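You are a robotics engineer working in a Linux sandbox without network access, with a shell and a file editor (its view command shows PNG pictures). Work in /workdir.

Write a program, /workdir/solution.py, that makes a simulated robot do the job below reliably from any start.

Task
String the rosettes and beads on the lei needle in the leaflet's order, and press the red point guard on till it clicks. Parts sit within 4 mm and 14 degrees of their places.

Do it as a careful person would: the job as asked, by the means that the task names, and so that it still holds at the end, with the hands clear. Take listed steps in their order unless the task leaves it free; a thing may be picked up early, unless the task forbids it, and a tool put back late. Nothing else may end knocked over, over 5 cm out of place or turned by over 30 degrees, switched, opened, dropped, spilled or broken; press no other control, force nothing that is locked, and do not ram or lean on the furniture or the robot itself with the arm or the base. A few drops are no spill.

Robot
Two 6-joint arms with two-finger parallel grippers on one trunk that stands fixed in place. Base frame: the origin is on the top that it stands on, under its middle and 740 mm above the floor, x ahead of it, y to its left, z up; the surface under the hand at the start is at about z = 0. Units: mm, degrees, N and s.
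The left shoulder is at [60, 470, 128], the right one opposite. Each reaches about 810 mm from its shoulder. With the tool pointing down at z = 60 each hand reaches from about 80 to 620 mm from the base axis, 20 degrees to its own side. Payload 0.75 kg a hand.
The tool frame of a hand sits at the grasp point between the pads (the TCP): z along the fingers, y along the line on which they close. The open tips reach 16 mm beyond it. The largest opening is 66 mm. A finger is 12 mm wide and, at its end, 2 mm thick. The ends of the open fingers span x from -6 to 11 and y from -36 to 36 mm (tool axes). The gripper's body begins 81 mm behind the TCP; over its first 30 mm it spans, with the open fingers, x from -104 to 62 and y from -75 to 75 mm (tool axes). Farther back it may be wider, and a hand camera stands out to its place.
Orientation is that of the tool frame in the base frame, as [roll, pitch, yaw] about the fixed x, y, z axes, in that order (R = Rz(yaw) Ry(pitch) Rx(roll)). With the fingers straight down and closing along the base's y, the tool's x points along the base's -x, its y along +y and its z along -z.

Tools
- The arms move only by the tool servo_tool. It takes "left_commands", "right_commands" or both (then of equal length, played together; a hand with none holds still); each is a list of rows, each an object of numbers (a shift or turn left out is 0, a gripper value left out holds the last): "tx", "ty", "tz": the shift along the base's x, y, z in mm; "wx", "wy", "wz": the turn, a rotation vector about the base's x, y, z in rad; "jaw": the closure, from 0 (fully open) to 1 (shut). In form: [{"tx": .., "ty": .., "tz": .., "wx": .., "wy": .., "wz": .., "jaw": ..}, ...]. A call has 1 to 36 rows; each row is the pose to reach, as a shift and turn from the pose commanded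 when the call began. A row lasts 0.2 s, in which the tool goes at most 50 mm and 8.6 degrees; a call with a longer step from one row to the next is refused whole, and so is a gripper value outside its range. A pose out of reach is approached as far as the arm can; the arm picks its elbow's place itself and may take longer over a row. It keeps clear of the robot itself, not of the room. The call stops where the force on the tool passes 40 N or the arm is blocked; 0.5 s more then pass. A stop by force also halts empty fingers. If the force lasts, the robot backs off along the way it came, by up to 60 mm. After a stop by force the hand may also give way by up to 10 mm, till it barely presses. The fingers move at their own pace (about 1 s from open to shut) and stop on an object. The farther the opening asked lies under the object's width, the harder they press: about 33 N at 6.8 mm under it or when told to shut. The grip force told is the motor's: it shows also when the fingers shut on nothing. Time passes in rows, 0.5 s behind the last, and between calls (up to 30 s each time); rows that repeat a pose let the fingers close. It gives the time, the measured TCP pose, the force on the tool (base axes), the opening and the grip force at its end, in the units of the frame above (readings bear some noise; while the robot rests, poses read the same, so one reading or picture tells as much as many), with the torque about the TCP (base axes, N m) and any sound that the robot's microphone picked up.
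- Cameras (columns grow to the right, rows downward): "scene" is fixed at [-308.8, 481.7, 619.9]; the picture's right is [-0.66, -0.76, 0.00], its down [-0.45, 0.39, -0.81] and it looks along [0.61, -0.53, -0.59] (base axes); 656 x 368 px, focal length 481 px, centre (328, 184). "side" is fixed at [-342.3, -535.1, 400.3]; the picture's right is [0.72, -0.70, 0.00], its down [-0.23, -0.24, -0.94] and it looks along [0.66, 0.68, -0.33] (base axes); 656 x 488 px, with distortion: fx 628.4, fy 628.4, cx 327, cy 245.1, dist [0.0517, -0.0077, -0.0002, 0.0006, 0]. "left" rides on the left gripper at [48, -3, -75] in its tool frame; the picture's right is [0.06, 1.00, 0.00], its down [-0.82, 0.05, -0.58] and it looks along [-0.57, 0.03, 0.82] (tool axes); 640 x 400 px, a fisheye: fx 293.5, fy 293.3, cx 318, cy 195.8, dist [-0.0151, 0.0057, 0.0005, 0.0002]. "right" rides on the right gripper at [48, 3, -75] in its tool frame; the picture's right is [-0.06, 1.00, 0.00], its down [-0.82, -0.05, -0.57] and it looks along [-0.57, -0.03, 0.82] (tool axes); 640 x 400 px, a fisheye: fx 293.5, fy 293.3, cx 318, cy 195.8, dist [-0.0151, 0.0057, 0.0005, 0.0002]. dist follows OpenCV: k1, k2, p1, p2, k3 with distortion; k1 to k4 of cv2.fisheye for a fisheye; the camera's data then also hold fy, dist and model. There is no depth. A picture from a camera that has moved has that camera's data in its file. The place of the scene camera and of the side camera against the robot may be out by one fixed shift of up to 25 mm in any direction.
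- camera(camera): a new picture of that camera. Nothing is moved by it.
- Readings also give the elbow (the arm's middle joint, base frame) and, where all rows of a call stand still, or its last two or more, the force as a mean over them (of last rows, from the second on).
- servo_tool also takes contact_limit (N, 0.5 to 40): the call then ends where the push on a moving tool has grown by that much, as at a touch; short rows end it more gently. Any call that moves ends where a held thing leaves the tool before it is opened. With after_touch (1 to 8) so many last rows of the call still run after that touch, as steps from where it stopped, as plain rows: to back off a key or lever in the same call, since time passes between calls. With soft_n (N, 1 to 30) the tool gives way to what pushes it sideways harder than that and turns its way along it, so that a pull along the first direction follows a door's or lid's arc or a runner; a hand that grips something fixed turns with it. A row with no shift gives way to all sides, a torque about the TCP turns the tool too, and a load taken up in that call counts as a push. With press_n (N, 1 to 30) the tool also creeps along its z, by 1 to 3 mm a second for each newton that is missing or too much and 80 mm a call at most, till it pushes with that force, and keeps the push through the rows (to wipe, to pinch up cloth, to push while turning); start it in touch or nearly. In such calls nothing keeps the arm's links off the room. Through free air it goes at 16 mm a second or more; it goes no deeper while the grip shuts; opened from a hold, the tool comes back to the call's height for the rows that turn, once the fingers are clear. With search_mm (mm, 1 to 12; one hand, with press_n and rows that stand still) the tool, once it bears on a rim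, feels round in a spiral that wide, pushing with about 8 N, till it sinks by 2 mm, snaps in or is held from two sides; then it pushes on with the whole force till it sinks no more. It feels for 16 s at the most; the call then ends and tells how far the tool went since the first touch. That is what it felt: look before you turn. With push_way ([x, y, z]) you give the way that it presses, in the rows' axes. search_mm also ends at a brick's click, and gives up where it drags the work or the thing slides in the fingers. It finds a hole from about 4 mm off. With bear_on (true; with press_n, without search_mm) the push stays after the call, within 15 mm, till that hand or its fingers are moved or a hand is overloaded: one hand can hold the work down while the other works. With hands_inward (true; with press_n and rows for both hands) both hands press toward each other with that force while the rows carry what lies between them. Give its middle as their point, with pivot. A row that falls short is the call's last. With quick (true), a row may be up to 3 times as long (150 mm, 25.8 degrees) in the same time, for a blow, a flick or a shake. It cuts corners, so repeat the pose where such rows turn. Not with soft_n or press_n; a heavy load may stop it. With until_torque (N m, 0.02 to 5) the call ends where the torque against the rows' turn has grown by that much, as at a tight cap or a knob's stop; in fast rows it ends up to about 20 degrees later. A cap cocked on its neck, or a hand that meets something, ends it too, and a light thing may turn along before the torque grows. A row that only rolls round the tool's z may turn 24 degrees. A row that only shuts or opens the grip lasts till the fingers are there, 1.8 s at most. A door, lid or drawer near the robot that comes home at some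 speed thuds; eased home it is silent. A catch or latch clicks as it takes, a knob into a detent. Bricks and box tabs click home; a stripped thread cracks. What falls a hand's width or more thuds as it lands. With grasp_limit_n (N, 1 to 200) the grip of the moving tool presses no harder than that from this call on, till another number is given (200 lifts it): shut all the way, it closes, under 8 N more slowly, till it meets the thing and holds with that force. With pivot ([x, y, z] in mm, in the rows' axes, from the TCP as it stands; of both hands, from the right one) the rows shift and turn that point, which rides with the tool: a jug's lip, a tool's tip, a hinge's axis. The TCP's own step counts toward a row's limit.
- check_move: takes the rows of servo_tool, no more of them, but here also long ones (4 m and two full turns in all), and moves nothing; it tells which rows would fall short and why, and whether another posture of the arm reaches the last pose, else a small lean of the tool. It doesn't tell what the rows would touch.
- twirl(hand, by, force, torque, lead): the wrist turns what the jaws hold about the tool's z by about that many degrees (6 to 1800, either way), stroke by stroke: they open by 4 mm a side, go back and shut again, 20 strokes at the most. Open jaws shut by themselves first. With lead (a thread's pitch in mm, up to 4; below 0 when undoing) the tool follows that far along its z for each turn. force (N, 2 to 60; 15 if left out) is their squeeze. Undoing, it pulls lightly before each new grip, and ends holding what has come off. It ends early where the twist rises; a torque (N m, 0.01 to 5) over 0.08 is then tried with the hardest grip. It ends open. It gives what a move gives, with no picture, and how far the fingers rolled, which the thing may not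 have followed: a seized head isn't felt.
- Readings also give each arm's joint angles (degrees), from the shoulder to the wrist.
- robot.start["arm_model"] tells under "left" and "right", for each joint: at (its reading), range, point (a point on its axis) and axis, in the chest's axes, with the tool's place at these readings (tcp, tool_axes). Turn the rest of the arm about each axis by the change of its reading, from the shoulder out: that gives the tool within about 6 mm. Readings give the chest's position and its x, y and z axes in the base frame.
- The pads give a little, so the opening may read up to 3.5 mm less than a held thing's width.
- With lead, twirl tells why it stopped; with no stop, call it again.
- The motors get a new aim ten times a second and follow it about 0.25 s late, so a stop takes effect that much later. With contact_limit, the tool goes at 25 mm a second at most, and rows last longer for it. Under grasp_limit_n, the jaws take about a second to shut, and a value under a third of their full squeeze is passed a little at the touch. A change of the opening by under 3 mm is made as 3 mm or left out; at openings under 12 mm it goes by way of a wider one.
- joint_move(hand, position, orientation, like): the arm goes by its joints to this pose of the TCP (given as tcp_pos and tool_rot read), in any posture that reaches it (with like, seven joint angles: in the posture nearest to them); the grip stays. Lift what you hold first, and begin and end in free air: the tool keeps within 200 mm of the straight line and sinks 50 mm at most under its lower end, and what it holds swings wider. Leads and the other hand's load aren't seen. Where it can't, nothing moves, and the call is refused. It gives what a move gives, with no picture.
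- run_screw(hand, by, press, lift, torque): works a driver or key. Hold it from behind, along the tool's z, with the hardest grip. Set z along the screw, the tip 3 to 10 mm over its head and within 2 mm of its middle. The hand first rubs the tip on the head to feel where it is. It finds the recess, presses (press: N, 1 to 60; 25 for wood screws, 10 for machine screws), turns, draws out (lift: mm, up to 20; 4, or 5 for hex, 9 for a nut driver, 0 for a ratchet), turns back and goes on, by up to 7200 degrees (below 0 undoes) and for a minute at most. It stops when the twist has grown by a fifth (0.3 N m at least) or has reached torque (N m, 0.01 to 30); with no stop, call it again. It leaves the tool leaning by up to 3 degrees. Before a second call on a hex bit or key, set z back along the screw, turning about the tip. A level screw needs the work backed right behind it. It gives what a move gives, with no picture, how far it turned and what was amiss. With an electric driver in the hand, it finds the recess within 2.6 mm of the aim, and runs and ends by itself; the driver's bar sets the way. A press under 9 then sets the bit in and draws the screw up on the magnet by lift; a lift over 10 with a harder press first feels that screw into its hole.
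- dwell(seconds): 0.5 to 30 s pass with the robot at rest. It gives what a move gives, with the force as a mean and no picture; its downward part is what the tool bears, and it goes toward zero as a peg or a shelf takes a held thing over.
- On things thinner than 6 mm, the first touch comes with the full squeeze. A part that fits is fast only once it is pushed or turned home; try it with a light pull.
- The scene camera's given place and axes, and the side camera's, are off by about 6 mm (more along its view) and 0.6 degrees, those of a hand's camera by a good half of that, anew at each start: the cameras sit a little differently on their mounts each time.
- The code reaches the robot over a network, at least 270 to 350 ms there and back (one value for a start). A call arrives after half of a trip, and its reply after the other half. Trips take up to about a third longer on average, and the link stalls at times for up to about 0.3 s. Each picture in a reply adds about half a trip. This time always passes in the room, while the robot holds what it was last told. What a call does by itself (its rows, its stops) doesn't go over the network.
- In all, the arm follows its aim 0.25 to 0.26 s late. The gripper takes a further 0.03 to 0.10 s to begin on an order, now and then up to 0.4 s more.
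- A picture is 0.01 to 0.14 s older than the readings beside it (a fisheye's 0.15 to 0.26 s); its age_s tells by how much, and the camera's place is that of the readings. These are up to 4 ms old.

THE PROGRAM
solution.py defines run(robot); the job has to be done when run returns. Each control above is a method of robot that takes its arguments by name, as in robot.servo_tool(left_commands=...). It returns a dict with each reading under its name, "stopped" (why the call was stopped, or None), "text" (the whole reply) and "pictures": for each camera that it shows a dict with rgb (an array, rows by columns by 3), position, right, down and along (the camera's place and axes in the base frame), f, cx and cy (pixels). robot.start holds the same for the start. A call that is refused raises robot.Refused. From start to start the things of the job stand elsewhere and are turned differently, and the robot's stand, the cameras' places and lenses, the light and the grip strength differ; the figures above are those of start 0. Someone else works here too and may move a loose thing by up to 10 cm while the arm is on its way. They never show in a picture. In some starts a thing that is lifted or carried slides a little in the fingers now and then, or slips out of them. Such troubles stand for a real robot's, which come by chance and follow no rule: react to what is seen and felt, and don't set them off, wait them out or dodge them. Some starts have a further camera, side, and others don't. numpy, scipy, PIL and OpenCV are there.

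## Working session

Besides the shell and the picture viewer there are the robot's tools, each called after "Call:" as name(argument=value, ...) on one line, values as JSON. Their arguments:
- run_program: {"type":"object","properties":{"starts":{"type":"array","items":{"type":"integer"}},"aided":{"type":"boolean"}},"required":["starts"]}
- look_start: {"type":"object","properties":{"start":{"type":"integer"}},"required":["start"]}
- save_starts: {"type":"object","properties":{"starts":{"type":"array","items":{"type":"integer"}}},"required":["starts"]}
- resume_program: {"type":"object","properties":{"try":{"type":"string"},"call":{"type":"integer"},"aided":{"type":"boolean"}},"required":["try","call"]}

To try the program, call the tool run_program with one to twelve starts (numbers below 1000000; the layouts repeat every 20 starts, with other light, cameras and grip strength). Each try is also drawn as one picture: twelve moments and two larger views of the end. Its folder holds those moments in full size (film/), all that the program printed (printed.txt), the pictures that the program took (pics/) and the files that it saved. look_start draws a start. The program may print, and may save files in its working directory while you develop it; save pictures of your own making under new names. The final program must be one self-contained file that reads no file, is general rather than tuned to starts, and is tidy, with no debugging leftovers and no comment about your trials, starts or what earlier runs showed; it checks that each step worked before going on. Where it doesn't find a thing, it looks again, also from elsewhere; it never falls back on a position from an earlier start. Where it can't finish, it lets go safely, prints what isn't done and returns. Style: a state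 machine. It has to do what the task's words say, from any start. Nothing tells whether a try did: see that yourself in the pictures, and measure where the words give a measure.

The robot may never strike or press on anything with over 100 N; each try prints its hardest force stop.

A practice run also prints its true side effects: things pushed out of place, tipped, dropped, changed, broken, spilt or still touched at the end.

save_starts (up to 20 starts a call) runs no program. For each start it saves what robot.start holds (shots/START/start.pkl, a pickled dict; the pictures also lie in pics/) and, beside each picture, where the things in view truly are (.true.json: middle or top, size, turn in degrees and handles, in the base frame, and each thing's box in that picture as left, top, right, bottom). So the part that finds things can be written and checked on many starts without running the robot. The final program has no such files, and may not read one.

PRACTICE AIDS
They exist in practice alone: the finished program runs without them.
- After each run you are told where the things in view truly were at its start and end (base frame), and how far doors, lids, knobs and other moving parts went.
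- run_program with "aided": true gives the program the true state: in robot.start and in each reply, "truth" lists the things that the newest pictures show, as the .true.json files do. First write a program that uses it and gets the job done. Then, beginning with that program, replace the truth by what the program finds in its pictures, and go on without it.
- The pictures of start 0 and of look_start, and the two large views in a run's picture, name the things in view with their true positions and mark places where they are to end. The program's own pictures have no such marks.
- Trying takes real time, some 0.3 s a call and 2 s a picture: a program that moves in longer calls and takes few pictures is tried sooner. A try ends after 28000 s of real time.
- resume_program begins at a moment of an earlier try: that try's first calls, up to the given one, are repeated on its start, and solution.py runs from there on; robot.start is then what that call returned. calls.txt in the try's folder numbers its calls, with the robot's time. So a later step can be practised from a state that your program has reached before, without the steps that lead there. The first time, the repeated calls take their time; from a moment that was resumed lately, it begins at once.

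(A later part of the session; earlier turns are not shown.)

```bash
cd /workdir && cat src/c_room.py src/d_arm.py
```

```text
# ----------------------------------------------------------------------------- keeping clear

TRAVEL_HEIGHT = 285.0
FINGER_BALLS = np.array([(1, 12, 6.5), (2, 1, 9), (5, -14, 12), (9, -34, 18), (14, -60, 25)], float)  # out, z, radius
BODY_BALLS = np.array([(0, y, -100, 28) for y in (-52, -18, 18, 52)]
                      + [(-78, 0, -105, 33), (-42, 0, -115, 25), (50, 0, -82, 18),
                         (0, 0, -135, 36), (0, 0, -170, 38), (0, 0, -205, 44)], float)
FINGERS = slice(0, 2 * len(FINGER_BALLS))
BODY = slice(2 * len(FINGER_BALLS), None)


def arm_balls(chain, q, opening):
    """Centres and radii of balls that wrap the fingers, the hand and the arm at these joint angles."""
    p, rot, points, _ = chain.links(q)
    fingers = [(0, side * (opening / 2 + out), z, radius) for side in (-1, 1) for out, z, radius in FINGER_BALLS]
    hand = np.vstack([fingers, BODY_BALLS])
    shoulder, elbow, wrist = (points[..., i, None, :] for i in (1, 2, 4))
    steps = np.linspace(0.15, 1, 7)[:, None]
    centres = [p[..., None, :] + hand[:, :3] @ np.swapaxes(rot, -1, -2),
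               wrist + (elbow - wrist) * steps, shoulder + (elbow - shoulder) * steps[2:]]
    return np.concatenate(centres, -2), np.r_[hand[:, 3], 48, 44, 34, 32, 32, 38, 45, [40] * 5]


def outside(solid, points):
    """How far points lie outside a solid that is given by its planes (outward normal, offset)."""
    return norm(np.maximum(points @ solid[:, :3].T - solid[:, 3], 0))


class Room:
    """What an arm has to keep clear of: upright posts, balls, solids bounded by planes, and the table."""

    def __init__(self, arm, other, posts, solids):
        trunk = [(-0.3 * max(z - 90, 0), 0, z, 28) for z in range(110, 600, 30)]
        bases = [(0, 0, 50, 110)] + [(arm.chain.shoulder[0], side * arm.chain.shoulder[1], *size)
                                     for side in (-1, 1) for size in ((112, 25), (70, 160))]
        self.arm, self.solids, self.balls = arm, solids, np.array(trunk, float)
        if other is not None:
            centres, radii = arm_balls(other.chain, other.joints(), other.width)
            self.balls = np.vstack([trunk, np.c_[centres, radii + 10]])
        self.posts = np.array(bases + list(posts), float)

    def gaps(self, q, opening):
        """The free space round each of the arm's balls."""
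        centres, radii = arm_balls(self.arm.chain, q, opening)
        sideways = norm(centres[..., None, :2] - self.posts[:, :2]) - self.posts[:, 2]
        above = centres[..., None, 2] - self.posts[:, 3]
        gaps = np.hypot(np.maximum(sideways, 0), np.maximum(above, 0)).min(-1)
        gaps = np.minimum(gaps, (norm(centres[..., None, :] - self.balls[:, :3]) - self.balls[:, 3]).min(-1))
        for solid in self.solids:
            gaps = np.minimum(gaps, outside(solid, centres))
        gaps[..., BODY] = np.minimum(gaps[..., BODY], centres[..., BODY, 2] - BOARD_TOP)
        return (gaps - radii)[..., :-5]

    def rise(self, q, top):
        """Joint angles along the way straight up from q to this height, or as far as the arm reaches."""
        chain, path = self.arm.chain, [q]
        p, rot = chain.pose(q)
        for z in np.linspace(p[2], max(top, p[2]), int(np.ceil(max(top - p[2], 0) / 15)) + 1)[1:]:
            higher = chain.follow(np.r_[p[:2], z], rot, path[-1])
            if not chain.allows(higher):
                break
            path.append(higher)

    def route(self, goal, opening, load=0.0):
        """Legs of joint angles that lead to the goal: up, across and down again."""
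        chain, start = self.arm.chain, self.arm.joints()
        hub = chain.solve(np.r_[chain.shoulder[:2] + 300 * flat(-45 * self.arm.side)[:2], 320], attitude(135 * self.arm.side, 0))
        for top, by_hub in ((0, 0), (110, 0), (TRAVEL_HEIGHT, 0), (TRAVEL_HEIGHT + 45, 0), (TRAVEL_HEIGHT, 1), (0, 1)):
            up, down = self.rise(start, top), self.rise(goal, top)[::-1]
            stops = [up[-1]] + [np.r_[hub[:5], (start[5] + goal[5]) / 2]] * by_hub + [down[0]]
            level = np.vstack([np.linspace(a, b, int(np.degrees(np.abs(b - a).max()) / 1.5) + 2)
                               for a, b in zip(stops, stops[1:])])
            tips = chain.pose(level)[0]
            gaps = self.gaps(level, opening)
            gaps[:, FINGERS] -= load
            wanted = np.minimum(18.0, np.minimum(*(gaps[end] - 3 + 0.15 * norm(tips - tips[end])[:, None] for end in (0, -1))))
            short = norm(tips - tips[0]).max() < 110 and np.degrees(np.abs(goal - start).max()) < 30
            high = top >= TRAVEL_HEIGHT or gaps.min() >= 18 and tips[:, 2].min() > 85
            if np.all(gaps >= wanted) and (short or high) and self.gaps(down, opening).min() > -3:
                return [leg for leg in (up, level, down) if len(leg) > 1]
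        return None


# ----------------------------------------------------------------------------- arms

STICTION_STEP = 0.5  # how much farther the aim goes when the joints stick


class Trouble(Exception):
    """A step did not come out as it should."""


class OutOfReach(Trouble):
    """The arm could not get to a pose."""


class Arm:
    """One arm: its readings, its calibration and the ways it moves. Poses are true ones unless named as read."""

    def __init__(self, robot, hand):
        self.robot, self.hand = robot, hand
        self.side = 1 if hand == "left" else -1
        self.chain = Chain(robot.start, hand)
        self.errors = np.zeros(17)  # joint offsets (6), sag (5), shift (3) and turn (3) of the camera's mount
        self.clicks, self.shut = 0, False
        self.white = neutral([robot.start["pictures"][hand]["rgb"]])
        self.note(robot.start)
        self.aim = p, rot = self.chain.pose(self.q)
        picture = robot.start["pictures"][hand]
        self.mount = (rot.T @ (np.array(picture["position"]) - p),
                      rot.T @ squared_up(np.transpose([picture[k] for k in ("right", "down", "along")])))

    def note(self, reply):
        """Take over the readings of a reply."""
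        def reading(name):
            return np.array(reply[f"{self.hand}_{name}"], float)

        rot = Rotation.from_euler("xyz", reading("tool_rot"), degrees=True).as_matrix()
        coarse = np.radians(reading("joint angles"))[self.chain.live]
        fine = self.chain.follow(reading("tcp_pos"), rot, coarse)
        self.q = coarse if fine is None else fine
        self.force, self.width = reading("force"), float(reading("grip_width"))
        self.clicks += any(word in str(reply.get("heard")) for word in ("snap", "click"))

    def holds(self):
        return self.shut and self.width > 8

    def bend(self, q, errors=None):
        """How far the true joint angles lie from their readings."""
        errors = self.errors if errors is None else errors
        p, rot, points, axes = self.chain.links(q)
        levers = np.cross(axes, (p - 110 * rot[..., 2])[..., None, :] - points)[..., 2] / 300
        return np.radians(errors[:6] + np.r_[0, errors[6:11]] * levers)

    def joints(self):
        return self.q + self.bend(self.q)

    def pose(self):
        return self.chain.pose(self.joints())

    def camera_in_tool(self, errors=None):
        errors = self.errors if errors is None else errors
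        return self.mount[0] + errors[11:14], turn(np.radians(errors[14:17])) @ self.mount[1]

    def eye(self, q, errors=None):
        p, rot = self.chain.pose(q + self.bend(q, errors))
        place, axes = self.camera_in_tool(errors)
        return p + rot @ place, rot @ axes

    def look(self):
        return View(self, self.robot.camera(camera=self.hand)["pictures"][self.hand])

    def play(self, poses, opening=None, **options):
        """Run through poses as read; a stop or a pose out of reach raises Trouble."""
        rows = []
        for p, rot in poses:
            step = np.r_[p - self.aim[0], turn_vector(rot @ self.aim[1].T)]
            rows.append(dict(zip(("tx", "ty", "tz", "wx", "wy", "wz"), map(float, step))))
            if opening is not None:
                rows[-1]["jaw"] = float(np.clip(1 - opening / WIDEST, 0, 1))
        try:
            reply = self.robot.servo_tool(**{self.hand + "_commands": rows}, **options)
        except self.robot.Refused as refusal:
            raise Trouble(f"a move was refused ({refusal})")
        self.note(reply)
        self.aim = self.chain.pose(self.q)
        self.shut |= opening == 0
        if reply["stopped"]:
            raise Trouble(f"the {self.hand} arm was {reply['stopped']}")
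        if "out of reach" in reply["text"]:
            raise OutOfReach(f"the {self.hand} arm fell short of a pose")
        self.aim = poses[-1]
        self.shut &= not opening

    def travel(self, legs, opening=None, pace=30.0):
        """Follow legs of true joint angles, resting a moment at the end of each."""
        poses = [self.aim]
        for leg in legs:
            for p, rot in zip(*self.chain.pose(leg - self.bend(leg))):
                poses += [(p, rot)]
            poses += [poses[-1]]
        poses = paced(poses, pace) + [poses[-1]]
        for first in range(0, len(poses), 25):
            self.play(poses[first:first + 25], opening)

    def nudge(self, shift):
        p, rot = self.aim
        rows = int(norm(shift) / 10) + 1
        self.play([(p + np.multiply(shift, k / rows), rot) for k in range(1, rows + 1)])

    def set_opening(self, opening):
        self.play([self.aim] * 5, opening)

    def grip(self, force):
        """Shut the fingers with this force, and wait until they are at rest."""
        for rows in (6, 1, 1, 1, 1):
            before = self.width
            self.play([self.aim] * rows, 0, grasp_limit_n=force)
            if abs(self.width - before) < 0.6:
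                break

    def lag(self):
        """How far the hand stays above its aim."""
        return self.chain.pose(self.q)[0][2] - self.aim[0][2]

    def lift(self, height):
        """Raise the hand straight up by about this much, whatever its aim trails by."""
        top = self.pose()[0][2] + height
        for _ in range(4):
            if self.pose()[0][2] < top - 4:
                self.nudge(UP * (top - self.pose()[0][2] + max(self.lag(), 0) + 3))

    def lower(self, point, goal, gate, tolerance, push=None):
        """Steer a point of the hand down onto the goal, passing the gate's height only when in line.

        Ends where the hand is held up or, with a push (N), at that force or a click. Gives the height still missing."""
        outward = unit((goal - self.chain.shoulder) * [1, 1, 0])
        ways = np.array([outward, np.cross(UP, outward)])
        earlier, wound, height, free, waits, drop, clicks = np.zeros(2), np.zeros(2), None, None, 0, 0.0, self.clicks
        for _ in range(90):
            p, now = self.pose()
            here = p + now @ point
            aside, short, clear = ways @ (goal - here), here[2] - goal[2], here[2] - gate
            if height is not None and (free is None or clear > 0 and height - here[2] > 0.6 * drop > 0):
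                free = self.lag(), self.force[2]
            pressed, trailing = (self.force[2] - free[1], self.lag() - free[0]) if free and clear < 1 else (0, 0)
            held_up = trailing > 6 or trailing > 3 and pressed > 5
            if short < 0.6 or (held_up if push is None else pressed > push or self.clicks > clicks):
                return max(short, 0.0)
            if push is not None and pressed > 5 and norm(aside) > 2.5:
                break
            drop = min(np.clip(0.4 * clear, 1.8, 9) if clear > -2 else 3.0, max(short, 1.2))
            if 0 < clear < 9 and norm(aside) > tolerance + 0.15 * clear and waits < 12:
                drop, waits = 0.0, waits + 1
            stuck = (np.abs(aside) > 0.4) & (aside * earlier > 0.7 * earlier ** 2)
            freed = ~stuck & (aside * np.sign(wound) < 0.6)
            steer = 0.5 * aside * (np.abs(aside) > 0.25) + STICTION_STEP * np.sign(aside) * stuck - np.clip(0.35 * wound, -1.4, 1.4) * freed
            earlier, wound, height = aside, (wound + steer * stuck) * ~freed, here[2]
            self.nudge(steer @ ways - drop * UP)
        raise Trouble(f"the {self.hand} hand could not be steered down")


def paced(poses, pace):
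    """Rows along a string of poses, none longer than the pace or than a small turn; repeated poses stay."""
    rows, last = [], poses[0]
    for i in range(1, len(poses)):
        here, after = poses[i], poses[min(i + 1, len(poses) - 1)]
        if here is not after and here is not poses[i - 1] and stride(last, after, pace) <= 1:
            continue
        count = max(1, int(np.ceil(stride(last, here, pace))))
        spin = turn_vector(here[1] @ last[1].T)
        rows += [(last[0] + (here[0] - last[0]) * k / count, turn(spin * k / count) @ last[1])
                 for k in range(1, count + 1)]
        last = here
    return rows


def stride(a, b, pace):
    return max(norm(b[0] - a[0]) / pace, np.degrees(norm(turn_vector(b[1] @ a[1].T))) / 7)
```

```bash
cd /workdir && cat src/a_geom.py src/b_view.py
```

```text
from dataclasses import dataclass, replace

import cv2
import numpy as np
from scipy import ndimage, optimize
from scipy.spatial.transform import Rotation

UP = np.array([0.0, 0.0, 1.0])
HANDS = ("left", "right")
WIDEST = 66.0
BOARD_TOP = 9.0
LEAFLET_WIDTH, LEAFLET_TOP = 420.0, 270.0


@dataclass(frozen=True)
class Kind:
    """A sort of thing: a body of revolution and its colour (hue in degrees, least strength)."""
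    name: str
    form: str
    radius: float
    half: float
    hue: float = None
    strength: float = 0.0


BLACK = Kind("black bead", "bead", 13.5, 11.0)
PURPLE = Kind("purple bead", "bead", 9.0, 7.0, 279, 0.2)
GREEN = Kind("green bead", "bead", 9.0, 7.0, 155, 0.2)
BLUE = Kind("blue rosette", "rosette", 24.0, 4.0, 236, 0.26)
PINK = Kind("pink rosette", "rosette", 24.0, 4.0, 316, 0.15)
WHITE = Kind("white rosette", "rosette", 24.0, 4.0)
GUARD = Kind("point guard", "guard", 7.0, 10.5, 354, 0.35)
STAND = Kind("needle stand", "disc", 55.0, 9.0, 176, 0.12)
KINDS = (BLACK, PURPLE, GREEN, BLUE, PINK, WHITE, GUARD, STAND)
LEAFLET_ORDER = (BLACK, BLUE, PURPLE, PINK, GREEN, WHITE, BLACK, PINK, PURPLE, WHITE, GREEN, BLUE, GUARD)


# ----------------------------------------------------------------------------- geometry

def norm(v):
    return np.linalg.norm(v, axis=-1)


def unit(v):
    v = np.asarray(v, float)
    return v / np.maximum(norm(v), 1e-12)[..., None]


def turn(vector):
    """Rotation matrices of rotation vectors."""
    v = np.asarray(vector, float)
    angle = np.maximum(norm(v), 1e-12)[..., None, None]
    k = np.cross(np.eye(3), v[..., None, :]) / angle
    return np.eye(3) + np.sin(angle) * k + (1 - np.cos(angle)) * k @ k


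def turn_vector(matrix):
    return Rotation.from_matrix(matrix).as_rotvec()


def squared_up(matrix):
    u, _, v = np.linalg.svd(np.asarray(matrix, float))
    return u @ v


def apply(matrix, vector):
    return np.einsum("...ij,...j->...i", matrix, vector)


def angle_between(a, b):
    return np.degrees(np.arccos(np.clip(np.sum(unit(a) * unit(b), -1), -1, 1)))


def turn_about(axis, a, b):
    """The angle about the axis that brings direction a round to direction b."""
    a, b = np.cross(axis, a), np.cross(axis, b)
    return np.arctan2(np.cross(a, b) @ axis, a @ b)


def swing(a, b):
    """The shortest rotation that takes direction a to direction b."""
    return turn(unit(np.cross(a, b)) * np.radians(angle_between(a, b)))


def across(axis):
    """Two unit vectors at right angles to the axis and to each other."""
    a = unit(np.cross(axis, [1.0, 0, 0] if abs(unit(axis)[0]) < 0.8 else [0, 1.0, 0]))
    return a, np.cross(unit(axis), a)


def wrapped(degrees):
    return (degrees + 180) % 360 - 180


def flat(heading):
    return np.array([np.cos(np.radians(heading)), np.sin(np.radians(heading)), 0.0])


def bearing(vector):
    return np.degrees(np.arctan2(vector[1], vector[0]))


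def attitude(heading, lean):
    """Tool axes with level jaws: the camera side faces the heading, and the fingers lean towards it."""
    lean = np.radians(lean)
    z = flat(heading) * np.sin(lean) - UP * np.cos(lean)
    x = flat(heading) * np.cos(lean) + UP * np.sin(lean)
    return np.column_stack([x, np.cross(z, x), z])


class Chain:
    """Kinematics of one arm, built from the robot's own arm model."""

    def __init__(self, start, hand):
        model = start["arm_model"][hand]
        live = [i for i, (low, high) in enumerate(model["range"]) if high > low]
        chest, axes = np.array(start["chest position"]), squared_up(start["chest axes"])
        self.live = live
        self.limits = np.radians(model["range"])[live]
        self.zero = np.radians(model["at"])[live]
        self.points = np.array(model["point"])[live] @ axes + chest
        self.axes = unit(np.array(model["axis"])[live] @ axes)
        self.tcp = np.array(model["tcp"]) @ axes + chest
        self.tool = squared_up(np.array(model["tool_axes"]) @ axes).T
        self.shoulder = self.points[1]
        self.hand_length = norm(self.tcp - self.points[4])
        self.span = norm(self.points[2] - self.points[1]) + norm(self.points[4] - self.points[2])

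    def links(self, q):
        """TCP, tool axes, and each joint's point and axis, for one or many sets of joint angles."""
        q = np.asarray(q, float)
        rot = np.broadcast_to(np.eye(3), q.shape[:-1] + (3, 3))
        shift = np.zeros(q.shape[:-1] + (3,))
        points, axes = [], []
        for i in range(6):
            axes.append(rot @ self.axes[i])
            points.append(rot @ self.points[i] + shift)
            step = turn(axes[-1] * (q[..., i, None] - self.zero[i]))
            rot, shift = step @ rot, apply(step, shift - points[-1]) + points[-1]
        return rot @ self.tcp + shift, rot @ self.tool, np.stack(points, -2), np.stack(axes, -2)

    def pose(self, q):
        return self.links(q)[:2]

    def follow(self, p, rot, q):
        """The joint angles next to q that give this pose, or None."""
        q = np.array(q, float)
        for _ in range(30):
            here, now, points, axes = self.links(q)
            miss = np.r_[p - here, 100 * turn_vector(rot @ now.T)]
            if norm(miss) < 0.005:
                return q
            jac = np.hstack([np.cross(axes, here - points), 100 * axes]).T
            step = np.linalg.solve(jac.T @ jac + np.eye(6), jac.T @ miss)
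            q += step * min(1.0, 0.35 / np.abs(step).max())
        return None

    def allows(self, q):
        """Whether the joints keep off their limits, off full stretch and off the wrist's dead point."""
        if q is None:
            return False
        inside = np.all((q > self.limits[:, 0] + np.radians(5)) & (q < self.limits[:, 1] - np.radians(5)))
        stretch = norm(self.links(q)[2][4] - self.shoulder) / self.span
        return bool(inside and 0.3 < stretch < 0.975 and abs(q[3]) < np.radians(115) and q[4] > np.radians(16))

    def solve(self, p, rot):
        """Joint angles for a pose with the elbow up and the wrist unflipped, or None if out of reach."""
        wrist = p - rot[:, 2] * self.hand_length - self.shoulder
        if not 0.3 < norm(wrist) / self.span < 0.975:
            return None
        q = np.radians([0.0, 0.0, 90.0, 0.0, 70.0, 0.0])
        swung = bearing(wrist) - bearing(self.points[4] - self.shoulder)
        q[0] = self.zero[0] + np.radians(wrapped(swung)) * np.sign(self.axes[0, 2])
        seed = self.pose(q)[1]
        q = self.follow(wrist + self.shoulder + seed[:, 2] * self.hand_length, seed, q)
        if q is None:
            return None
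        q[3:] = 0, np.pi / 2, 0
        for joint, column in ((3, 2), (4, 2), (5, 0)):
            _, now, _, axes = self.links(q)
            q[joint] += turn_about(axes[joint], now[:, column], rot[:, column])
        q = self.follow(p, rot, np.radians(wrapped(np.degrees(q))))
        return q if self.allows(q) else None


# ----------------------------------------------------------------------------- pictures

class View:
    """A hand camera's picture, with the joint readings and the opening at which it was taken."""

    def __init__(self, arm, picture):
        self.arm, self.q, self.width = arm, arm.q.copy(), arm.width
        self.rgb = np.asarray(picture["rgb"], np.uint8)
        self.focal = np.array([picture["f"], picture["fy"]])
        self.middle = np.array([picture["cx"], picture["cy"]])
        self.dist = np.r_[picture["dist"][3::-1], 1.0]
        self.errors = self.camera = None

    def eye(self):
        """The camera's place and axes in the base frame, by the arm's present calibration."""
        if self.errors is not self.arm.errors:
            self.errors, self.camera = self.arm.errors, self.arm.eye(self.q)
        return self.camera

    def pixels(self, local):
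        """Where points given in the camera's axes show in the picture."""
        side = np.maximum(norm(local[..., :2]), 1e-9)
        angle = np.arctan2(side, local[..., 2])
        return self.middle + self.focal * local[..., :2] * (angle * np.polyval(self.dist, angle ** 2) / side)[..., None]

    def project(self, points):
        place, axes = self.eye()
        return self.pixels((np.asarray(points, float) - place) @ axes)

    def rays(self, pixels):
        """Directions in the base frame along which the camera sees these pixels."""
        plane = (np.asarray(pixels, float) - self.middle) / self.focal
        spread = angle = np.maximum(norm(plane), 1e-9)
        for _ in range(5):
            angle = spread / np.polyval(self.dist, angle ** 2)
        local = np.concatenate([plane * (np.sin(angle) / spread)[..., None], np.cos(angle)[..., None]], -1)
        return local @ self.eye()[1].T

    def on_level(self, pixels, height):
        """The points at this height that the pixels show."""
        place, rays = self.eye()[0], self.rays(pixels)
        return place + rays * ((height - place[2]) / np.minimum(rays[..., 2], -1e-3))[..., None]

    def colours(self, pixels):
        """The white-balanced colours at these pixels."""
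        at = np.asarray(pixels, np.float32)
        found = cv2.remap(self.rgb.astype(np.float32), at.reshape(len(at), -1, 2), None, cv2.INTER_LINEAR)
        return found.reshape(at.shape[:-1] + (3,)) / self.arm.white

    def level(self):
        """The usual brightness of the lit surroundings."""
        bright = self.rgb[::4, ::4].max(-1)
        return float(np.median(bright[bright > 0.55 * np.percentile(bright, 85)]))

    def hidden(self):
        """Where the fingers, other large dark things or the lens's rim hide the table."""
        dark = (cv2.blur(self.rgb, (3, 3)).max(-1) < 0.47 * self.level()).astype(np.uint8)
        _, labels, stats, _ = cv2.connectedComponentsWithStats(dark)
        edge = np.unique(np.r_[labels[-1], labels[:, 0], labels[:, -1]])
        mask = np.isin(labels, edge[(edge > 0) & (stats[edge, cv2.CC_STAT_AREA] > 1500)]).astype(np.uint8)
        mask[[0, -1]] = mask[:, [0, -1]] = 1
        return cv2.dilate(mask, np.ones((3, 3)))


def neutral(pictures):
    """The colour cast that the pictures have in common."""
    rgb = np.concatenate([np.asarray(p, float)[::4, ::4].reshape(-1, 3) for p in pictures])
    logs = np.log(rgb[(rgb.min(1) > 80) & (rgb.max(1) < 245)])
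    return np.exp(np.median(logs - logs.mean(1, keepdims=True), 0)).astype(np.float32)


def tint(rgb):
    """Colour without brightness, as a complex number: its angle is the hue, its size the strength."""
    r, g, b = np.moveaxis(np.log(rgb + 12), -1, 0)
    return (2 * r - g - b) / 3 + 1j * (g - b) / np.sqrt(3)


def coloured(shade, kind):
    """Which tints are those of this kind of thing."""
    turned = shade * np.exp(-1j * np.radians(kind.hue))
    return (turned.real > kind.strength) & (np.abs(turned.imag) < 0.36 * turned.real)


@dataclass
class Sighting:
    """A thing seen in one picture."""
    kind: Kind
    view: View
    pixel: np.ndarray

    def place(self):
        return self.view.on_level(self.pixel, usual_height(self.kind))


def usual_height(kind):
    return 21.0 if kind.form == "rosette" else BOARD_TOP + min(kind.half, kind.radius) - 2 * (kind is not STAND)


def disc(radius):
    return cv2.getStructuringElement(cv2.MORPH_ELLIPSE, (2 * radius + 1,) * 2)


def sightings(view, kinds=KINDS, height=18.0, step=1.25):
    """All that looks like one of the kinds, sought in a map of the table drawn from the picture."""
    eye = view.eye()[0]
    reach = np.arange(-1.45, 1.45, step / (eye[2] - height)) * (eye[2] - height)
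    xs, ys = (reach[(low < eye[i] + reach) & (eye[i] + reach < high)] + eye[i]
              for i, (low, high) in enumerate(((-150, 700), (-680, 680))))
    grid = np.stack([*np.meshgrid(xs, ys, indexing="ij"), np.full((len(xs), len(ys)), height)], -1)
    pixels = view.project(grid).astype(np.float32)
    hidden = cv2.remap(view.hidden(), pixels, None, cv2.INTER_NEAREST, borderValue=1) > 0
    hidden[[0, -1]] = hidden[:, [0, -1]] = True
    rgb = cv2.GaussianBlur(view.colours(pixels), (0, 0), 0.7)
    shade, bright = tint(rgb), np.clip(rgb.max(-1), 1, 255)
    ground = cv2.medianBlur(bright.astype(np.uint8), 2 * int(38 / step) + 1) + 1.0
    found = []
    for kind in kinds:
        if kind is BLACK:
            mask = (bright < 0.58 * ground) & (np.abs(shade) < 0.2)
        elif kind is WHITE:
            mask = (np.abs(np.log(bright / ground)) > 0.17) & (np.abs(shade) < 0.12)
        else:
            mask = coloured(shade, kind)
        mask = cv2.morphologyEx((mask & ~hidden).astype(np.uint8), cv2.MORPH_CLOSE, disc(3 if kind.form == "rosette" else 1))
        mask = cv2.morphologyEx(ndimage.binary_fill_holes(mask).astype(np.uint8), cv2.MORPH_OPEN, disc(int(kind.radius / 3 / step) + 1))
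        for contour in cv2.findContours(mask, cv2.RETR_EXTERNAL, cv2.CHAIN_APPROX_NONE)[0]:
            hull = cv2.convexHull(contour)
            moments = cv2.moments(hull)
            if moments["m00"] < 20:
                continue
            column, row = moments["m10"] / moments["m00"], moments["m01"] / moments["m00"]
            place = np.array([xs[0] + row * step, ys[0] + column * step, height])
            slant = 1 / unit(eye - place)[2]
            stretch = slant if kind.form in ("bead", "guard") else 1 + 0.3 * (slant - 1)
            size = (np.sqrt(moments["m00"] / np.pi / stretch) + 0.5) * step / (8.2 if kind is GUARD else kind.radius)
            low, high = np.linalg.eigvalsh([[moments["mu20"], moments["mu11"]], [moments["mu11"], moments["mu02"]]])
            inside = cv2.fillConvexPoly(np.zeros_like(mask), hull, 1)
            rim = cv2.dilate(inside, disc(3)) > cv2.dilate(inside, disc(1))
            plausible = (0.72 < size < 1.25 and cv2.contourArea(contour) > 0.85 * moments["m00"]
                         and np.sqrt(high / low) < stretch * (1.8 if kind is GUARD else 1.3)
                         and hidden[rim].mean() < 0.04 and np.mean(np.abs(shade[rim]) < 0.19) > 0.6)
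            if kind is WHITE:
                plausible = plausible and bright[inside > 0].mean() > 0.75 * ground[inside > 0].mean()
            if plausible:
                found.append(Sighting(kind, view, view.project(place)))
    return found
```

```bash
cd /workdir && cat src/e_survey.py src/f_parts.py src/g_plan.py
```

```text
# ----------------------------------------------------------------------------- calibration and survey

BOARD_EDGES = ((-95, 165), (-330, 330))  # the board and its pins, measured from the needle
ROSETTE_PINS = [(x, y) for x in (-30, 60) for y in (125, 205, 285)]
BEAD_PINS = [(x, y) for x in (-35, 35) for y in (-120, -185, -250)] + [(105, -185)]
FINGER_END = 17.0
ERROR_SPREAD = np.r_[1.0, 1.2, 1.2, 1.5, 1.5, 2.5, [1.0] * 5, [4.0] * 3, [0.8] * 3]


def finger_corners(width):
    """The inner corners of the finger ends on the camera's side, in the tool frame."""
    return np.array([(6.0, side * (width / 2 + 0.4), FINGER_END) for side in (-1, 1)])


def seen_corners(view):
    """Where those corners show in a picture: the index and pixel of each one that stands out clearly."""
    place, axes = view.arm.camera_in_tool()
    for index, guess in enumerate(view.pixels((finger_corners(view.width) - place) @ axes)):
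        inward, zoom, reach = 1 - 2 * index, 4, 26
        patch = cv2.getRectSubPix(view.rgb, (2 * reach + 1,) * 2, tuple(guess), patchType=cv2.CV_32F).mean(-1)
        patch = cv2.resize(cv2.GaussianBlur(patch, (0, 0), 0.6), None, fx=zoom, fy=zoom, interpolation=cv2.INTER_CUBIC)
        limit, corner = 0.5 * view.level(), None
        for _ in range(2):
            labels = ndimage.label(patch < limit)[0]
            rows, columns = np.nonzero(labels == max(np.bincount(labels[-1], minlength=2)[1:].argmax() + 1, 1))
            if not len(rows):
                break
            best = np.argmax(0.6 * inward * columns - 0.8 * rows)
            corner = np.array([columns[best], rows[best]])
            near = patch[max(corner[1] - 6 * zoom, 0):corner[1] + 6 * zoom, max(corner[0] - 6 * zoom, 0):corner[0] + 6 * zoom]
            limit = (np.percentile(near, 3) + np.percentile(near, 60)) / 2
        if corner is not None and np.all((corner > 4 * zoom) & (corner < len(patch) - 4 * zoom)):
            yield index, guess + (corner + 0.5) / zoom - 0.5 - reach


def grouped(found, gate):
    """Sightings gathered by the thing that they show, the most often seen first."""
    groups, left = [], list(found)
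    places = {id(s): s.place() for s in found}
    while left:
        def company(seed):
            nearest = {}
            for s in sorted(left, key=lambda s: -norm(places[id(s)] - places[id(seed)])):
                if s.kind is seed.kind and norm(places[id(s)] - places[id(seed)]) < gate:
                    nearest[id(s.view)] = s
            return list(nearest.values())

        groups.append(max(map(company, left), key=len))
        left = [s for s in left if not any(s is t for t in groups[-1])]
    return groups


def adjust(arms, groups, corners):
    """Fit the arms' errors and the things' places to the sightings and the finger corners."""
    views = list({id(s.view): s.view for group in groups for s in group}.values())
    heights = np.array([usual_height(group[0].kind) for group in groups])
    slack = np.array([1.5 if group[0].kind.form in ("rosette", "disc") else 6.0 for group in groups])
    seen = [[(i, s.pixel) for i, group in enumerate(groups) for s in group if s.view is view] for view in views]
    seen = [(view, [i for i, _ in pairs], np.array([pixel for _, pixel in pairs])) for view, pairs in zip(views, seen)]
    size = len(ERROR_SPREAD)

    def softened(misses):
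        return (misses / (1 + (norm(misses)[:, None] / 2.5) ** 2) ** 0.25).ravel()

    def misses(x):
        places, out = x[2 * size:].reshape(-1, 3), []
        for arm, errors in zip(arms, (x[:size], x[size:2 * size])):
            own = [entry for entry in seen if entry[0].arm is arm]
            eyes = arm.eye(np.array([view.q for view, _, _ in own]).reshape(-1, 6), errors)
            out += [softened((view.pixels((places[which] - eye) @ axes) - pixels) / 0.8)
                    for (view, which, pixels), eye, axes in zip(own, *eyes)]
            place, axes = arm.camera_in_tool(errors)
            tips = [(view, finger_corners(view.width)[index], pixel) for view, index, pixel in corners if view.arm is arm]
            if tips:
                lens, points, pixels = tips[0][0], np.array([t[1] for t in tips]), np.array([t[2] for t in tips])
                out.append(softened((lens.pixels((points - place) @ axes) - pixels) / 0.8))
            out.append(errors / ERROR_SPREAD)
        return np.concatenate(out + [(places[:, 2] - heights) / slack])

    guess = [arm.errors for arm in arms] + [np.median([s.place() for s in group], 0) for group in groups]
    x = optimize.least_squares(misses, np.concatenate(guess), ftol=1e-4, max_nfev=25).x
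    for arm, errors in zip(arms, (x[:size], x[size:2 * size])):
        arm.errors = errors


def located(group):
    """The place where the sightings of one thing meet."""
    guess = np.median([s.place() for s in group], 0)
    return optimize.least_squares(lambda p: np.r_[np.ravel([s.view.project(p) - s.pixel for s in group]), (p[2] - guess[2]) / 6],
                                  guess, loss="soft_l1").x


def crossing(starts, rays, other_starts, other_rays):
    """Where pairs of rays come closest, and by how much they miss each other there."""
    normal = np.cross(rays, other_rays)
    along = np.sum(np.cross(other_starts - starts, other_rays) * normal, -1) / np.maximum(norm(normal) ** 2, 1e-9)
    return starts + rays * along[:, None], np.abs(np.sum((other_starts - starts) * unit(normal), -1))


def find_easel(views):
    """The planes that bound the leaflet on its easel (outward normal, offset), from its print seen in stereo."""
    sift, prints = cv2.SIFT_create(contrastThreshold=0.03), []
    ys, zs = np.meshgrid(np.arange(480, -480, -1.0), np.arange(330, -60, -1.0))
    for view in views:
        pixels = view.project(np.stack([430 + 0.5 * zs, ys, zs], -1)).astype(np.float32)
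        free = cv2.remap(1 - view.hidden(), pixels, None, cv2.INTER_NEAREST)
        face = cv2.remap(cv2.cvtColor(view.rgb, cv2.COLOR_RGB2GRAY), pixels, None, cv2.INTER_CUBIC)
        marks, looks = sift.detectAndCompute(face, cv2.erode(free, disc(4)))
        if len(marks) > 10:
            columns, rows = np.array([mark.pt for mark in marks]).astype(int).T
            prints.append((view.eye()[0], view.rays(pixels[rows, columns]), looks))
    points = [np.zeros((0, 3))]
    for i, (eye, rays, looks) in enumerate(prints):
        for other_eye, other_rays, other_looks in prints[:i]:
            pairs = [(a.queryIdx, a.trainIdx) for a, b in cv2.BFMatcher().knnMatch(looks, other_looks, 2) if a.distance < 0.8 * b.distance]
            if pairs and norm(eye - other_eye) > 60:
                first, second = np.transpose(pairs)
                spots, miss = crossing(eye, rays[first], other_eye, other_rays[second])
                points.append(spots[(miss < 4) & (spots[:, 0] > 250) & (spots[:, 2] > 15) & (spots[:, 2] < 320)])
    points, best = np.vstack(points), np.zeros((0, 3))
    for trio in np.random.default_rng(0).integers(0, max(len(points), 1), (400 * (len(points) > 2), 3)):
        normal = unit(np.cross(*(points[trio[1:]] - points[trio[0]])))
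        on_plane = points[np.abs((points - points[trio[0]]) @ normal) < 4]
        if 0.25 < abs(normal[2]) < 0.65 and len(on_plane) > len(best):
            best = on_plane
    if len(best) < 25:
        return None
    middle = best.mean(0)
    front = np.linalg.svd(best - middle, full_matrices=False)[2][2]
    front *= np.sign(front[2])
    side = unit(np.cross(UP, front))
    ends = np.percentile(best @ side, [1, 99])
    unseen = max(LEAFLET_WIDTH - np.ptp(ends), 0) + 5
    return np.array([(*front, front @ middle + 4), (*side, ends[1] + unseen), (*-side, unseen - ends[0]), (*UP, LEAFLET_TOP)])


def lay_board(stand, rosettes):
    """The board as a solid, and its pins as posts; its turn about the stand follows from the rosettes on their pins."""
    def fit(angle):
        pins = stand + np.array(ROSETTE_PINS) @ turn(UP * np.radians(angle))[:2, :2].T
        return sum(min(norm(pins - place).min(), 20) for place in rosettes) + abs(angle) / 100

    axes = turn(UP * np.radians(min(np.arange(-180, 180, 0.5), key=fit)))
    sides = [(*way * axes[:, i], way * (axes[:2, i] @ stand + edge)) for i in (0, 1) for way, edge in zip((-1, 1), BOARD_EDGES[i])]
    pins = [(*stand + axes[:2, :2] @ pin, 2.0, top) for pins, top in ((ROSETTE_PINS, 23.0), (BEAD_PINS, 15.0)) for pin in pins]
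    return np.array(sides + [(*UP, BOARD_TOP)]), pins


# ----------------------------------------------------------------------------- measuring from close by

NEEDLE_TIP, COLLAR_TOP, DISC_TOP = 197.0, 35.0, 27.0
HOLE_RIM = (2.0, 3.1)  # radii just inside and just outside a hole's edge
GLOSS = 0.95  # a bead's rim mirrors its surroundings, so it looks this much narrower than it is
PROFILES = {"rosette": [(21.7, -4), (23.6, -1.5), (23.6, 1.5), (21.7, 4)],
            "guard": [(7.0, -10.5), (7.0, 2.5), (6.4, 5.4), (4.9, 8.1), (2.7, 9.9), (0.5, 10.5)],
            "disc": [(55.0, -9), (55.0, 5), (51.0, 9)]}


@dataclass(eq=False)
class Thing:
    """A part, or the stand, with its middle and the direction of its hole (None until seen from close by)."""
    kind: Kind
    place: np.ndarray
    axis: np.ndarray = None
    scale: float = 1.0
    pinch: tuple = (0.0, 0.0, 0.0)  # the way along which it is squashed; its square is the share of the width lost

    def shaped(self, offsets):
        return self.scale * (offsets - (offsets @ self.pinch)[..., None] * self.pinch)

    def stands(self):
        return self.axis is None or abs(self.axis[2]) > 0.9

    def post(self):
        size = max(self.kind.radius, self.kind.half)
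        return (*self.place[:2], size, self.place[2] + (self.kind.half if self.kind.form == "rosette" else size))


def lattice(reach, count):
    """Level shifts in a square grid."""
    steps = np.linspace(-reach, reach, count)
    return np.array([(x, y, 0.0) for x in steps for y in steps])


def circle(count):
    angles = np.linspace(0, 2 * np.pi, count, endpoint=False)
    return np.column_stack([np.cos(angles), np.sin(angles)])


def silhouette(view, thing):
    """The corners of a thing's outline in the picture, and the outward normals of the sides that follow them."""
    kind, axis = thing.kind, thing.axis
    if kind.form == "bead":
        angles = np.linspace(-1, 1, 13) * np.arcsin(kind.half / kind.radius)
        rings = kind.radius * np.column_stack([GLOSS * np.cos(angles), np.sin(angles)])
    else:
        rings = np.array(PROFILES[kind.form])
    points = rings[:, 1, None, None] * axis + rings[:, 0, None, None] * (circle(48) @ np.array(across(axis)))
    pixels = view.project(thing.place + thing.shaped(points.reshape(-1, 3)))
    corners = pixels[cv2.convexHull(pixels.astype(np.float32), returnPoints=False)[:, 0]]
    return corners, unit(np.roll(corners, -1, 0) - corners)[:, ::-1] * [1, -1]


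def edges(view, thing, reach):
    """Pixels on the thing's true outline, sought within reach (a share of its size) of the expected one."""
    kind = thing.kind
    corners, normals = silhouette(view, thing)
    sides = np.roll(corners, -1, 0) - corners
    way = np.r_[0, np.cumsum(norm(sides))]
    marks = np.linspace(0, way[-1], 60, endpoint=False)
    side = np.searchsorted(way, marks, "right") - 1
    starts, normals = corners[side] + unit(sides[side]) * (marks - way[side])[:, None], normals[side]
    reach = max(reach * way[-1] / (2 * np.pi), 2.5)
    steps = np.arange(-reach - 3, reach + 3.1, 0.5)
    lines = starts[:, None] + steps[:, None] * normals[:, None]
    rgb = sum(view.colours(lines + k * normals[:, None, ::-1] * [1, -1]) for k in (-1, 0, 1)) / 3
    change = norm(rgb[:, 8:-4] - rgb[:, 4:-8])
    if kind.hue is None:
        body = np.median(view.colours(0.8 * starts + 0.2 * view.project(thing.place)), 0)
        likeness = np.exp(-(np.log((rgb.mean(-1) + 12) / (body.mean() + 12)) / 0.45) ** 2 - (np.abs(tint(rgb) - tint(body)) / 0.15) ** 2)
    else:
        turned = tint(rgb) * np.exp(-1j * np.radians(kind.hue))
        likeness = np.clip((turned.real - 1.5 * np.abs(turned.imag)) / kind.strength - 0.3, 0, 1)
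        if kind is STAND:
            change = 200 * (turned.real[:, 4:-8] - turned.real[:, 8:-4])
    score = change * (likeness[:, :-12] - likeness[:, 12:])
    rows, best = np.arange(len(starts)), score.argmax(1)
    weights = np.maximum(change - 0.6 * change[rows, best, None], 0) * (np.abs(np.arange(score.shape[1]) - best[:, None]) <= 3)
    found = starts + normals * ((weights @ steps[6:-6]) / np.maximum(weights.sum(1), 1e-9))[:, None]
    beyond = (found + 3 * normals).astype(np.float32)[:, None]
    covered = cv2.remap(view.hidden(), beyond, None, cv2.INTER_NEAREST, borderValue=1)[:, 0] > 0
    return found[~covered & (score[rows, best] > 5) & (change[rows, best] > 0)]


def mouth(view, thing, axis, spread):
    """The pixel of the hole's mouth, sought within spread (degrees) of the axis, or None if none stands out."""
    grid = lattice(1, 61)[:, :2]
    offsets, towards = grid[norm(grid) <= 1] @ np.array(across(axis)), view.eye()[0] - thing.place
    axis = axis * np.sign(axis @ towards)
    if thing.kind.form == "bead":
        normals = apply(turn(offsets * np.radians(spread)), axis)
        normals = normals[angle_between(normals, towards) < 68]
        spots = thing.place + thing.kind.half * normals
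    else:
        spots, normals = thing.place + thing.kind.half * axis + 5 * offsets, np.tile(axis, (len(offsets), 1))
    if not len(spots) or thing.kind.form not in ("bead", "rosette"):
        return None
    first = unit(np.cross(normals, across(axis)[0]))
    spokes = thing.shaped(circle(16) @ np.stack([first, np.cross(normals, first)], 1))
    inner, outer = (np.log(view.colours(view.project(spots[:, None] + radius * spokes)) + 12) for radius in HOLE_RIM)
    contrast = norm(outer - inner) * np.where((outer - inner).sum(-1) > 0, 1.0, 0.6)
    score = np.sort(contrast, 1)[:, 1:9].mean(1)
    weights = np.maximum(score - 0.7 * score.max(), 0) * (norm(spots - spots[score.argmax()]) < 1.5)
    return view.project(weights @ spots / weights.sum()) if score.max() > 0.2 else None


def shape_misses(thing, evidence):
    """By how much the thing's outline and mouth miss what the views show, with large misses softened."""
    misses = []
    for view, pixels, opening in evidence:
        corners, normals = silhouette(view, thing)
        misses.append((pixels @ normals.T - np.sum(corners * normals, 1)).max(1))
        if opening is not None:
            facing = np.sign(thing.axis @ (view.eye()[0] - thing.place))
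            misses.append(np.tile(view.project(thing.place + facing * (thing.kind.half - 1.0) * thing.axis) - opening, 8))
    misses = np.concatenate(misses) / 0.6
    return np.sign(misses) * np.sqrt(np.log1p(misses ** 2))


def fit_shape(thing, evidence, depth_slack, tilt_slack):
    """The thing shifted, tilted, scaled and squashed a little so as to suit the evidence best."""
    sideways, depth = np.array(across(thing.axis)), unit(thing.place - evidence[-1][0].eye()[0])

    def varied(x):
        return Thing(thing.kind, thing.place + x[:3], turn(np.radians(x[3:5]) @ sideways) @ thing.axis,
                     thing.scale + x[5] / 100, thing.pinch + np.any(thing.pinch) * x[6:] @ sideways / 100)

    def misses(x):
        return np.r_[shape_misses(varied(x), evidence), x[:3] @ depth / depth_slack, x[3:5] / tilt_slack,
                     (varied(x).scale - 1) / 0.02, x[6:] / 10]

    return varied(optimize.least_squares(misses, np.zeros(8), x_scale=[1, 1, 1, 6, 6, 3, 6, 6], ftol=2e-3, max_nfev=15).x)


def measure(views, thing, depth_slack=6.0, tilt_slack=10.0):
    """The thing as the close views show it, or None if they do not agree on it."""
    known, form = thing.axis is not None, thing.kind.form
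    thing = replace(thing, axis=thing.axis if known else UP)
    evidence = [(view, edges(view, thing, 0.7 if form == "guard" and not known else 0.3), None) for view in views]
    if min(len(pixels) for _, pixels, _ in evidence) < 12:
        return None
    thing = fit_shape(thing, evidence, depth_slack, 0.1)
    evidence = [(view, pixels, mouth(view, thing, *((thing.axis, 30) if known or form != "bead" else (unit(view.eye()[0] - thing.place), 68))))
                for view, pixels, _ in evidence]
    starts = [thing]
    if not known and form in ("bead", "guard"):
        axes = [UP] + [attitude(heading, lean)[:, 0] for heading in range(0, 360, 15) for lean in (0, 20, 40, 55)]
        likely = sorted((replace(thing, axis=axis) for axis in axes), key=lambda t: norm(shape_misses(t, evidence)))
        starts = likely[:2] + [replace(thing, axis=likely[0].axis * [-1, -1, 1])]
    thing = min((fit_shape(start, evidence, depth_slack, tilt_slack) for start in starts), key=lambda t: norm(shape_misses(t, evidence)))
    evidence = [(view, edges(view, thing, 0.0), opening) for view, _, opening in evidence]
    if min(len(pixels) for _, pixels, _ in evidence) < 12:
        return None
    thing = fit_shape(thing, evidence, depth_slack, tilt_slack)
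    misfit = max(np.mean(shape_misses(thing, [entry]) ** 2) for entry in evidence)
    measure.info = misfit, [len(e[1]) for e in evidence], [e[2] is not None for e in evidence], [e[1] for e in evidence], [e[2] for e in evidence]
    return thing if misfit < 1.25 and abs(thing.scale - 1) < 0.08 else None


def seek(view, thing, shifts, depth_slack=1.0, tilt_slack=0.1):
    """The thing as one view shows it: where it is expected, or else near one of these shifts from there."""
    found = measure([view], thing, depth_slack, tilt_slack)
    if found is None:
        moved = [replace(thing, place=thing.place + shift) for shift in shifts]
        for guess in sorted(moved, key=lambda t: -len(edges(view, t, 0.15)))[:3]:
            found = found or measure([view], guess, 2 * depth_slack, tilt_slack)
    return found


def needle_line(view, stand):
    """A level line through the bare needle's point, as its normal and offset, or None if the needle does not show."""
    foot = view.on_level(view.project(stand.place + (COLLAR_TOP - DISC_TOP + STAND.half) * UP), NEEDLE_TIP)
    point = np.r_[stand.place[:2], NEEDLE_TIP]
    normal, shifts = unit(np.cross(UP, point - foot)), np.arange(-7, 7.01, 0.1)
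    strip = foot + np.linspace(0.6, 0.95, 12)[:, None] * (point + shifts[:, None, None] * normal - foot)
    profile = np.log(view.colours(view.project(strip)) + 12).mean(1)
    contrast = norm(profile - ndimage.median_filter(profile, (75, 1), mode="nearest"))
    weights = np.maximum(contrast - 0.4 * contrast.max(), 0) * (np.abs(shifts - shifts[contrast.argmax()]) < 2.5)
    return (normal[:2], normal @ point + weights @ shifts / weights.sum()) if contrast.max() > 0.12 else None


# ----------------------------------------------------------------------------- planning

STANDING_LEAN, LYING_LEAN = 30.0, 58.0  # the hand's lean at the needle, for parts that were taken standing or lying
PICK_LEANS = (-36.0, 40.0)
HEADINGS = np.arange(-180.0, 180.0, 15.0)
HOVER = 48.0


@dataclass
class Grasp:
    """A way to take a part: the hand, its attitude, and the lean at which it will hold the part upright, if it will."""
    arm: Arm
    thing: Thing
    heading: float
    lean: float
    upright: float

    def rot(self):
        return attitude(self.heading, self.lean)

    def opening(self):
        return min(2 * self.thing.kind.radius + 15, WIDEST)

    def point(self):
        """Where between the fingers the part's middle has to lie for their ends to stay just above its support."""
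        kind, lean = self.thing.kind, np.radians(self.lean)
        height = kind.half if self.thing.stands() else kind.radius
        if kind.form == "rosette" and self.thing.place[2] > 17:
            height += 4
        inset = np.clip(3.3 + 0.7 * (height - 7) + max(30 - abs(self.lean), 0) / 11, 2, 6)
        depth = np.clip((height - 2.4 - inset * abs(np.sin(lean))) / np.cos(lean), 1, 7)
        return np.array([np.sign(lean) * (inset - 6), 0.0, FINGER_END - depth])

    def tcp(self):
        return self.thing.place - self.rot() @ self.point()


@dataclass
class Station:
    """How an arm comes to the needle, and where it finds the stand and (for each lean) the needle's point."""
    heading: float
    lookout: np.ndarray  # from the needle's point to where the camera sees the stand past a held part
    stand: Thing
    tips: dict


def merit(room, p, rot, opening, rise=HOVER):
    """How roomy and easy a pose and the way down to it are; None if they will not do."""
    chain = room.arm.chain
    q = chain.solve(p, rot)
    if q is None:
        return None
    path = room.rise(q, p[2] + rise)
    gaps = room.gaps(path, opening)
    fingers, body = gaps[:, FINGERS].min(), gaps[:, BODY].min()
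    tips, rots = chain.pose(path)
    from_base = norm(tips - 70 * rots[..., 2] - np.r_[chain.shoulder[:2], 60]).min()
    if tips[-1, 2] < p[2] + rise - 1 or fingers < -2 or body < 4 or from_base < 157:
        return None
    joints = np.degrees(path[-1])
    stretch = norm(chain.links(q)[2][4] - chain.shoulder) / chain.span
    strain = (max(abs(joints[3]) - 40, 0) + max(45 - joints[4], 0) + max(joints[4] - 105, 0) + max(abs(joints[5]) - 130, 0)) / 5
    return 2 * min(fingers, 10) + min(body, 30) - strain - 60 * max(stretch - 0.7, 0) - max(200 - from_base, 0) / 2


def ways_to_string(thing):
    """Headings and leans (at the part, at the needle) that bring the part upright with level jaws."""
    if thing.stands():
        return [(heading, STANDING_LEAN, STANDING_LEAN) for heading in HEADINGS]
    ways = []
    for axis in [thing.axis] + [-thing.axis] * (thing.kind.form == "bead"):
        tilt = angle_between(axis, UP)
        for upright in (STANDING_LEAN, LYING_LEAN):
            for heading, lean in ((bearing(axis), upright - tilt), (bearing(-axis), upright + tilt)):
                allowed = np.clip(lean, *PICK_LEANS)
                if abs(allowed - lean) < 7:
                    ways.append((heading, allowed, upright))
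    return ways


def ways_to_shift(thing):
    """Headings and leans at which the part can be taken so as to lay it down elsewhere."""
    headings = HEADINGS[::2] if thing.stands() else (bearing(thing.axis), bearing(-thing.axis))
    return [(heading, lean, None) for heading in headings for lean in (30.0, 15.0, 0.0, -15.0)]
```

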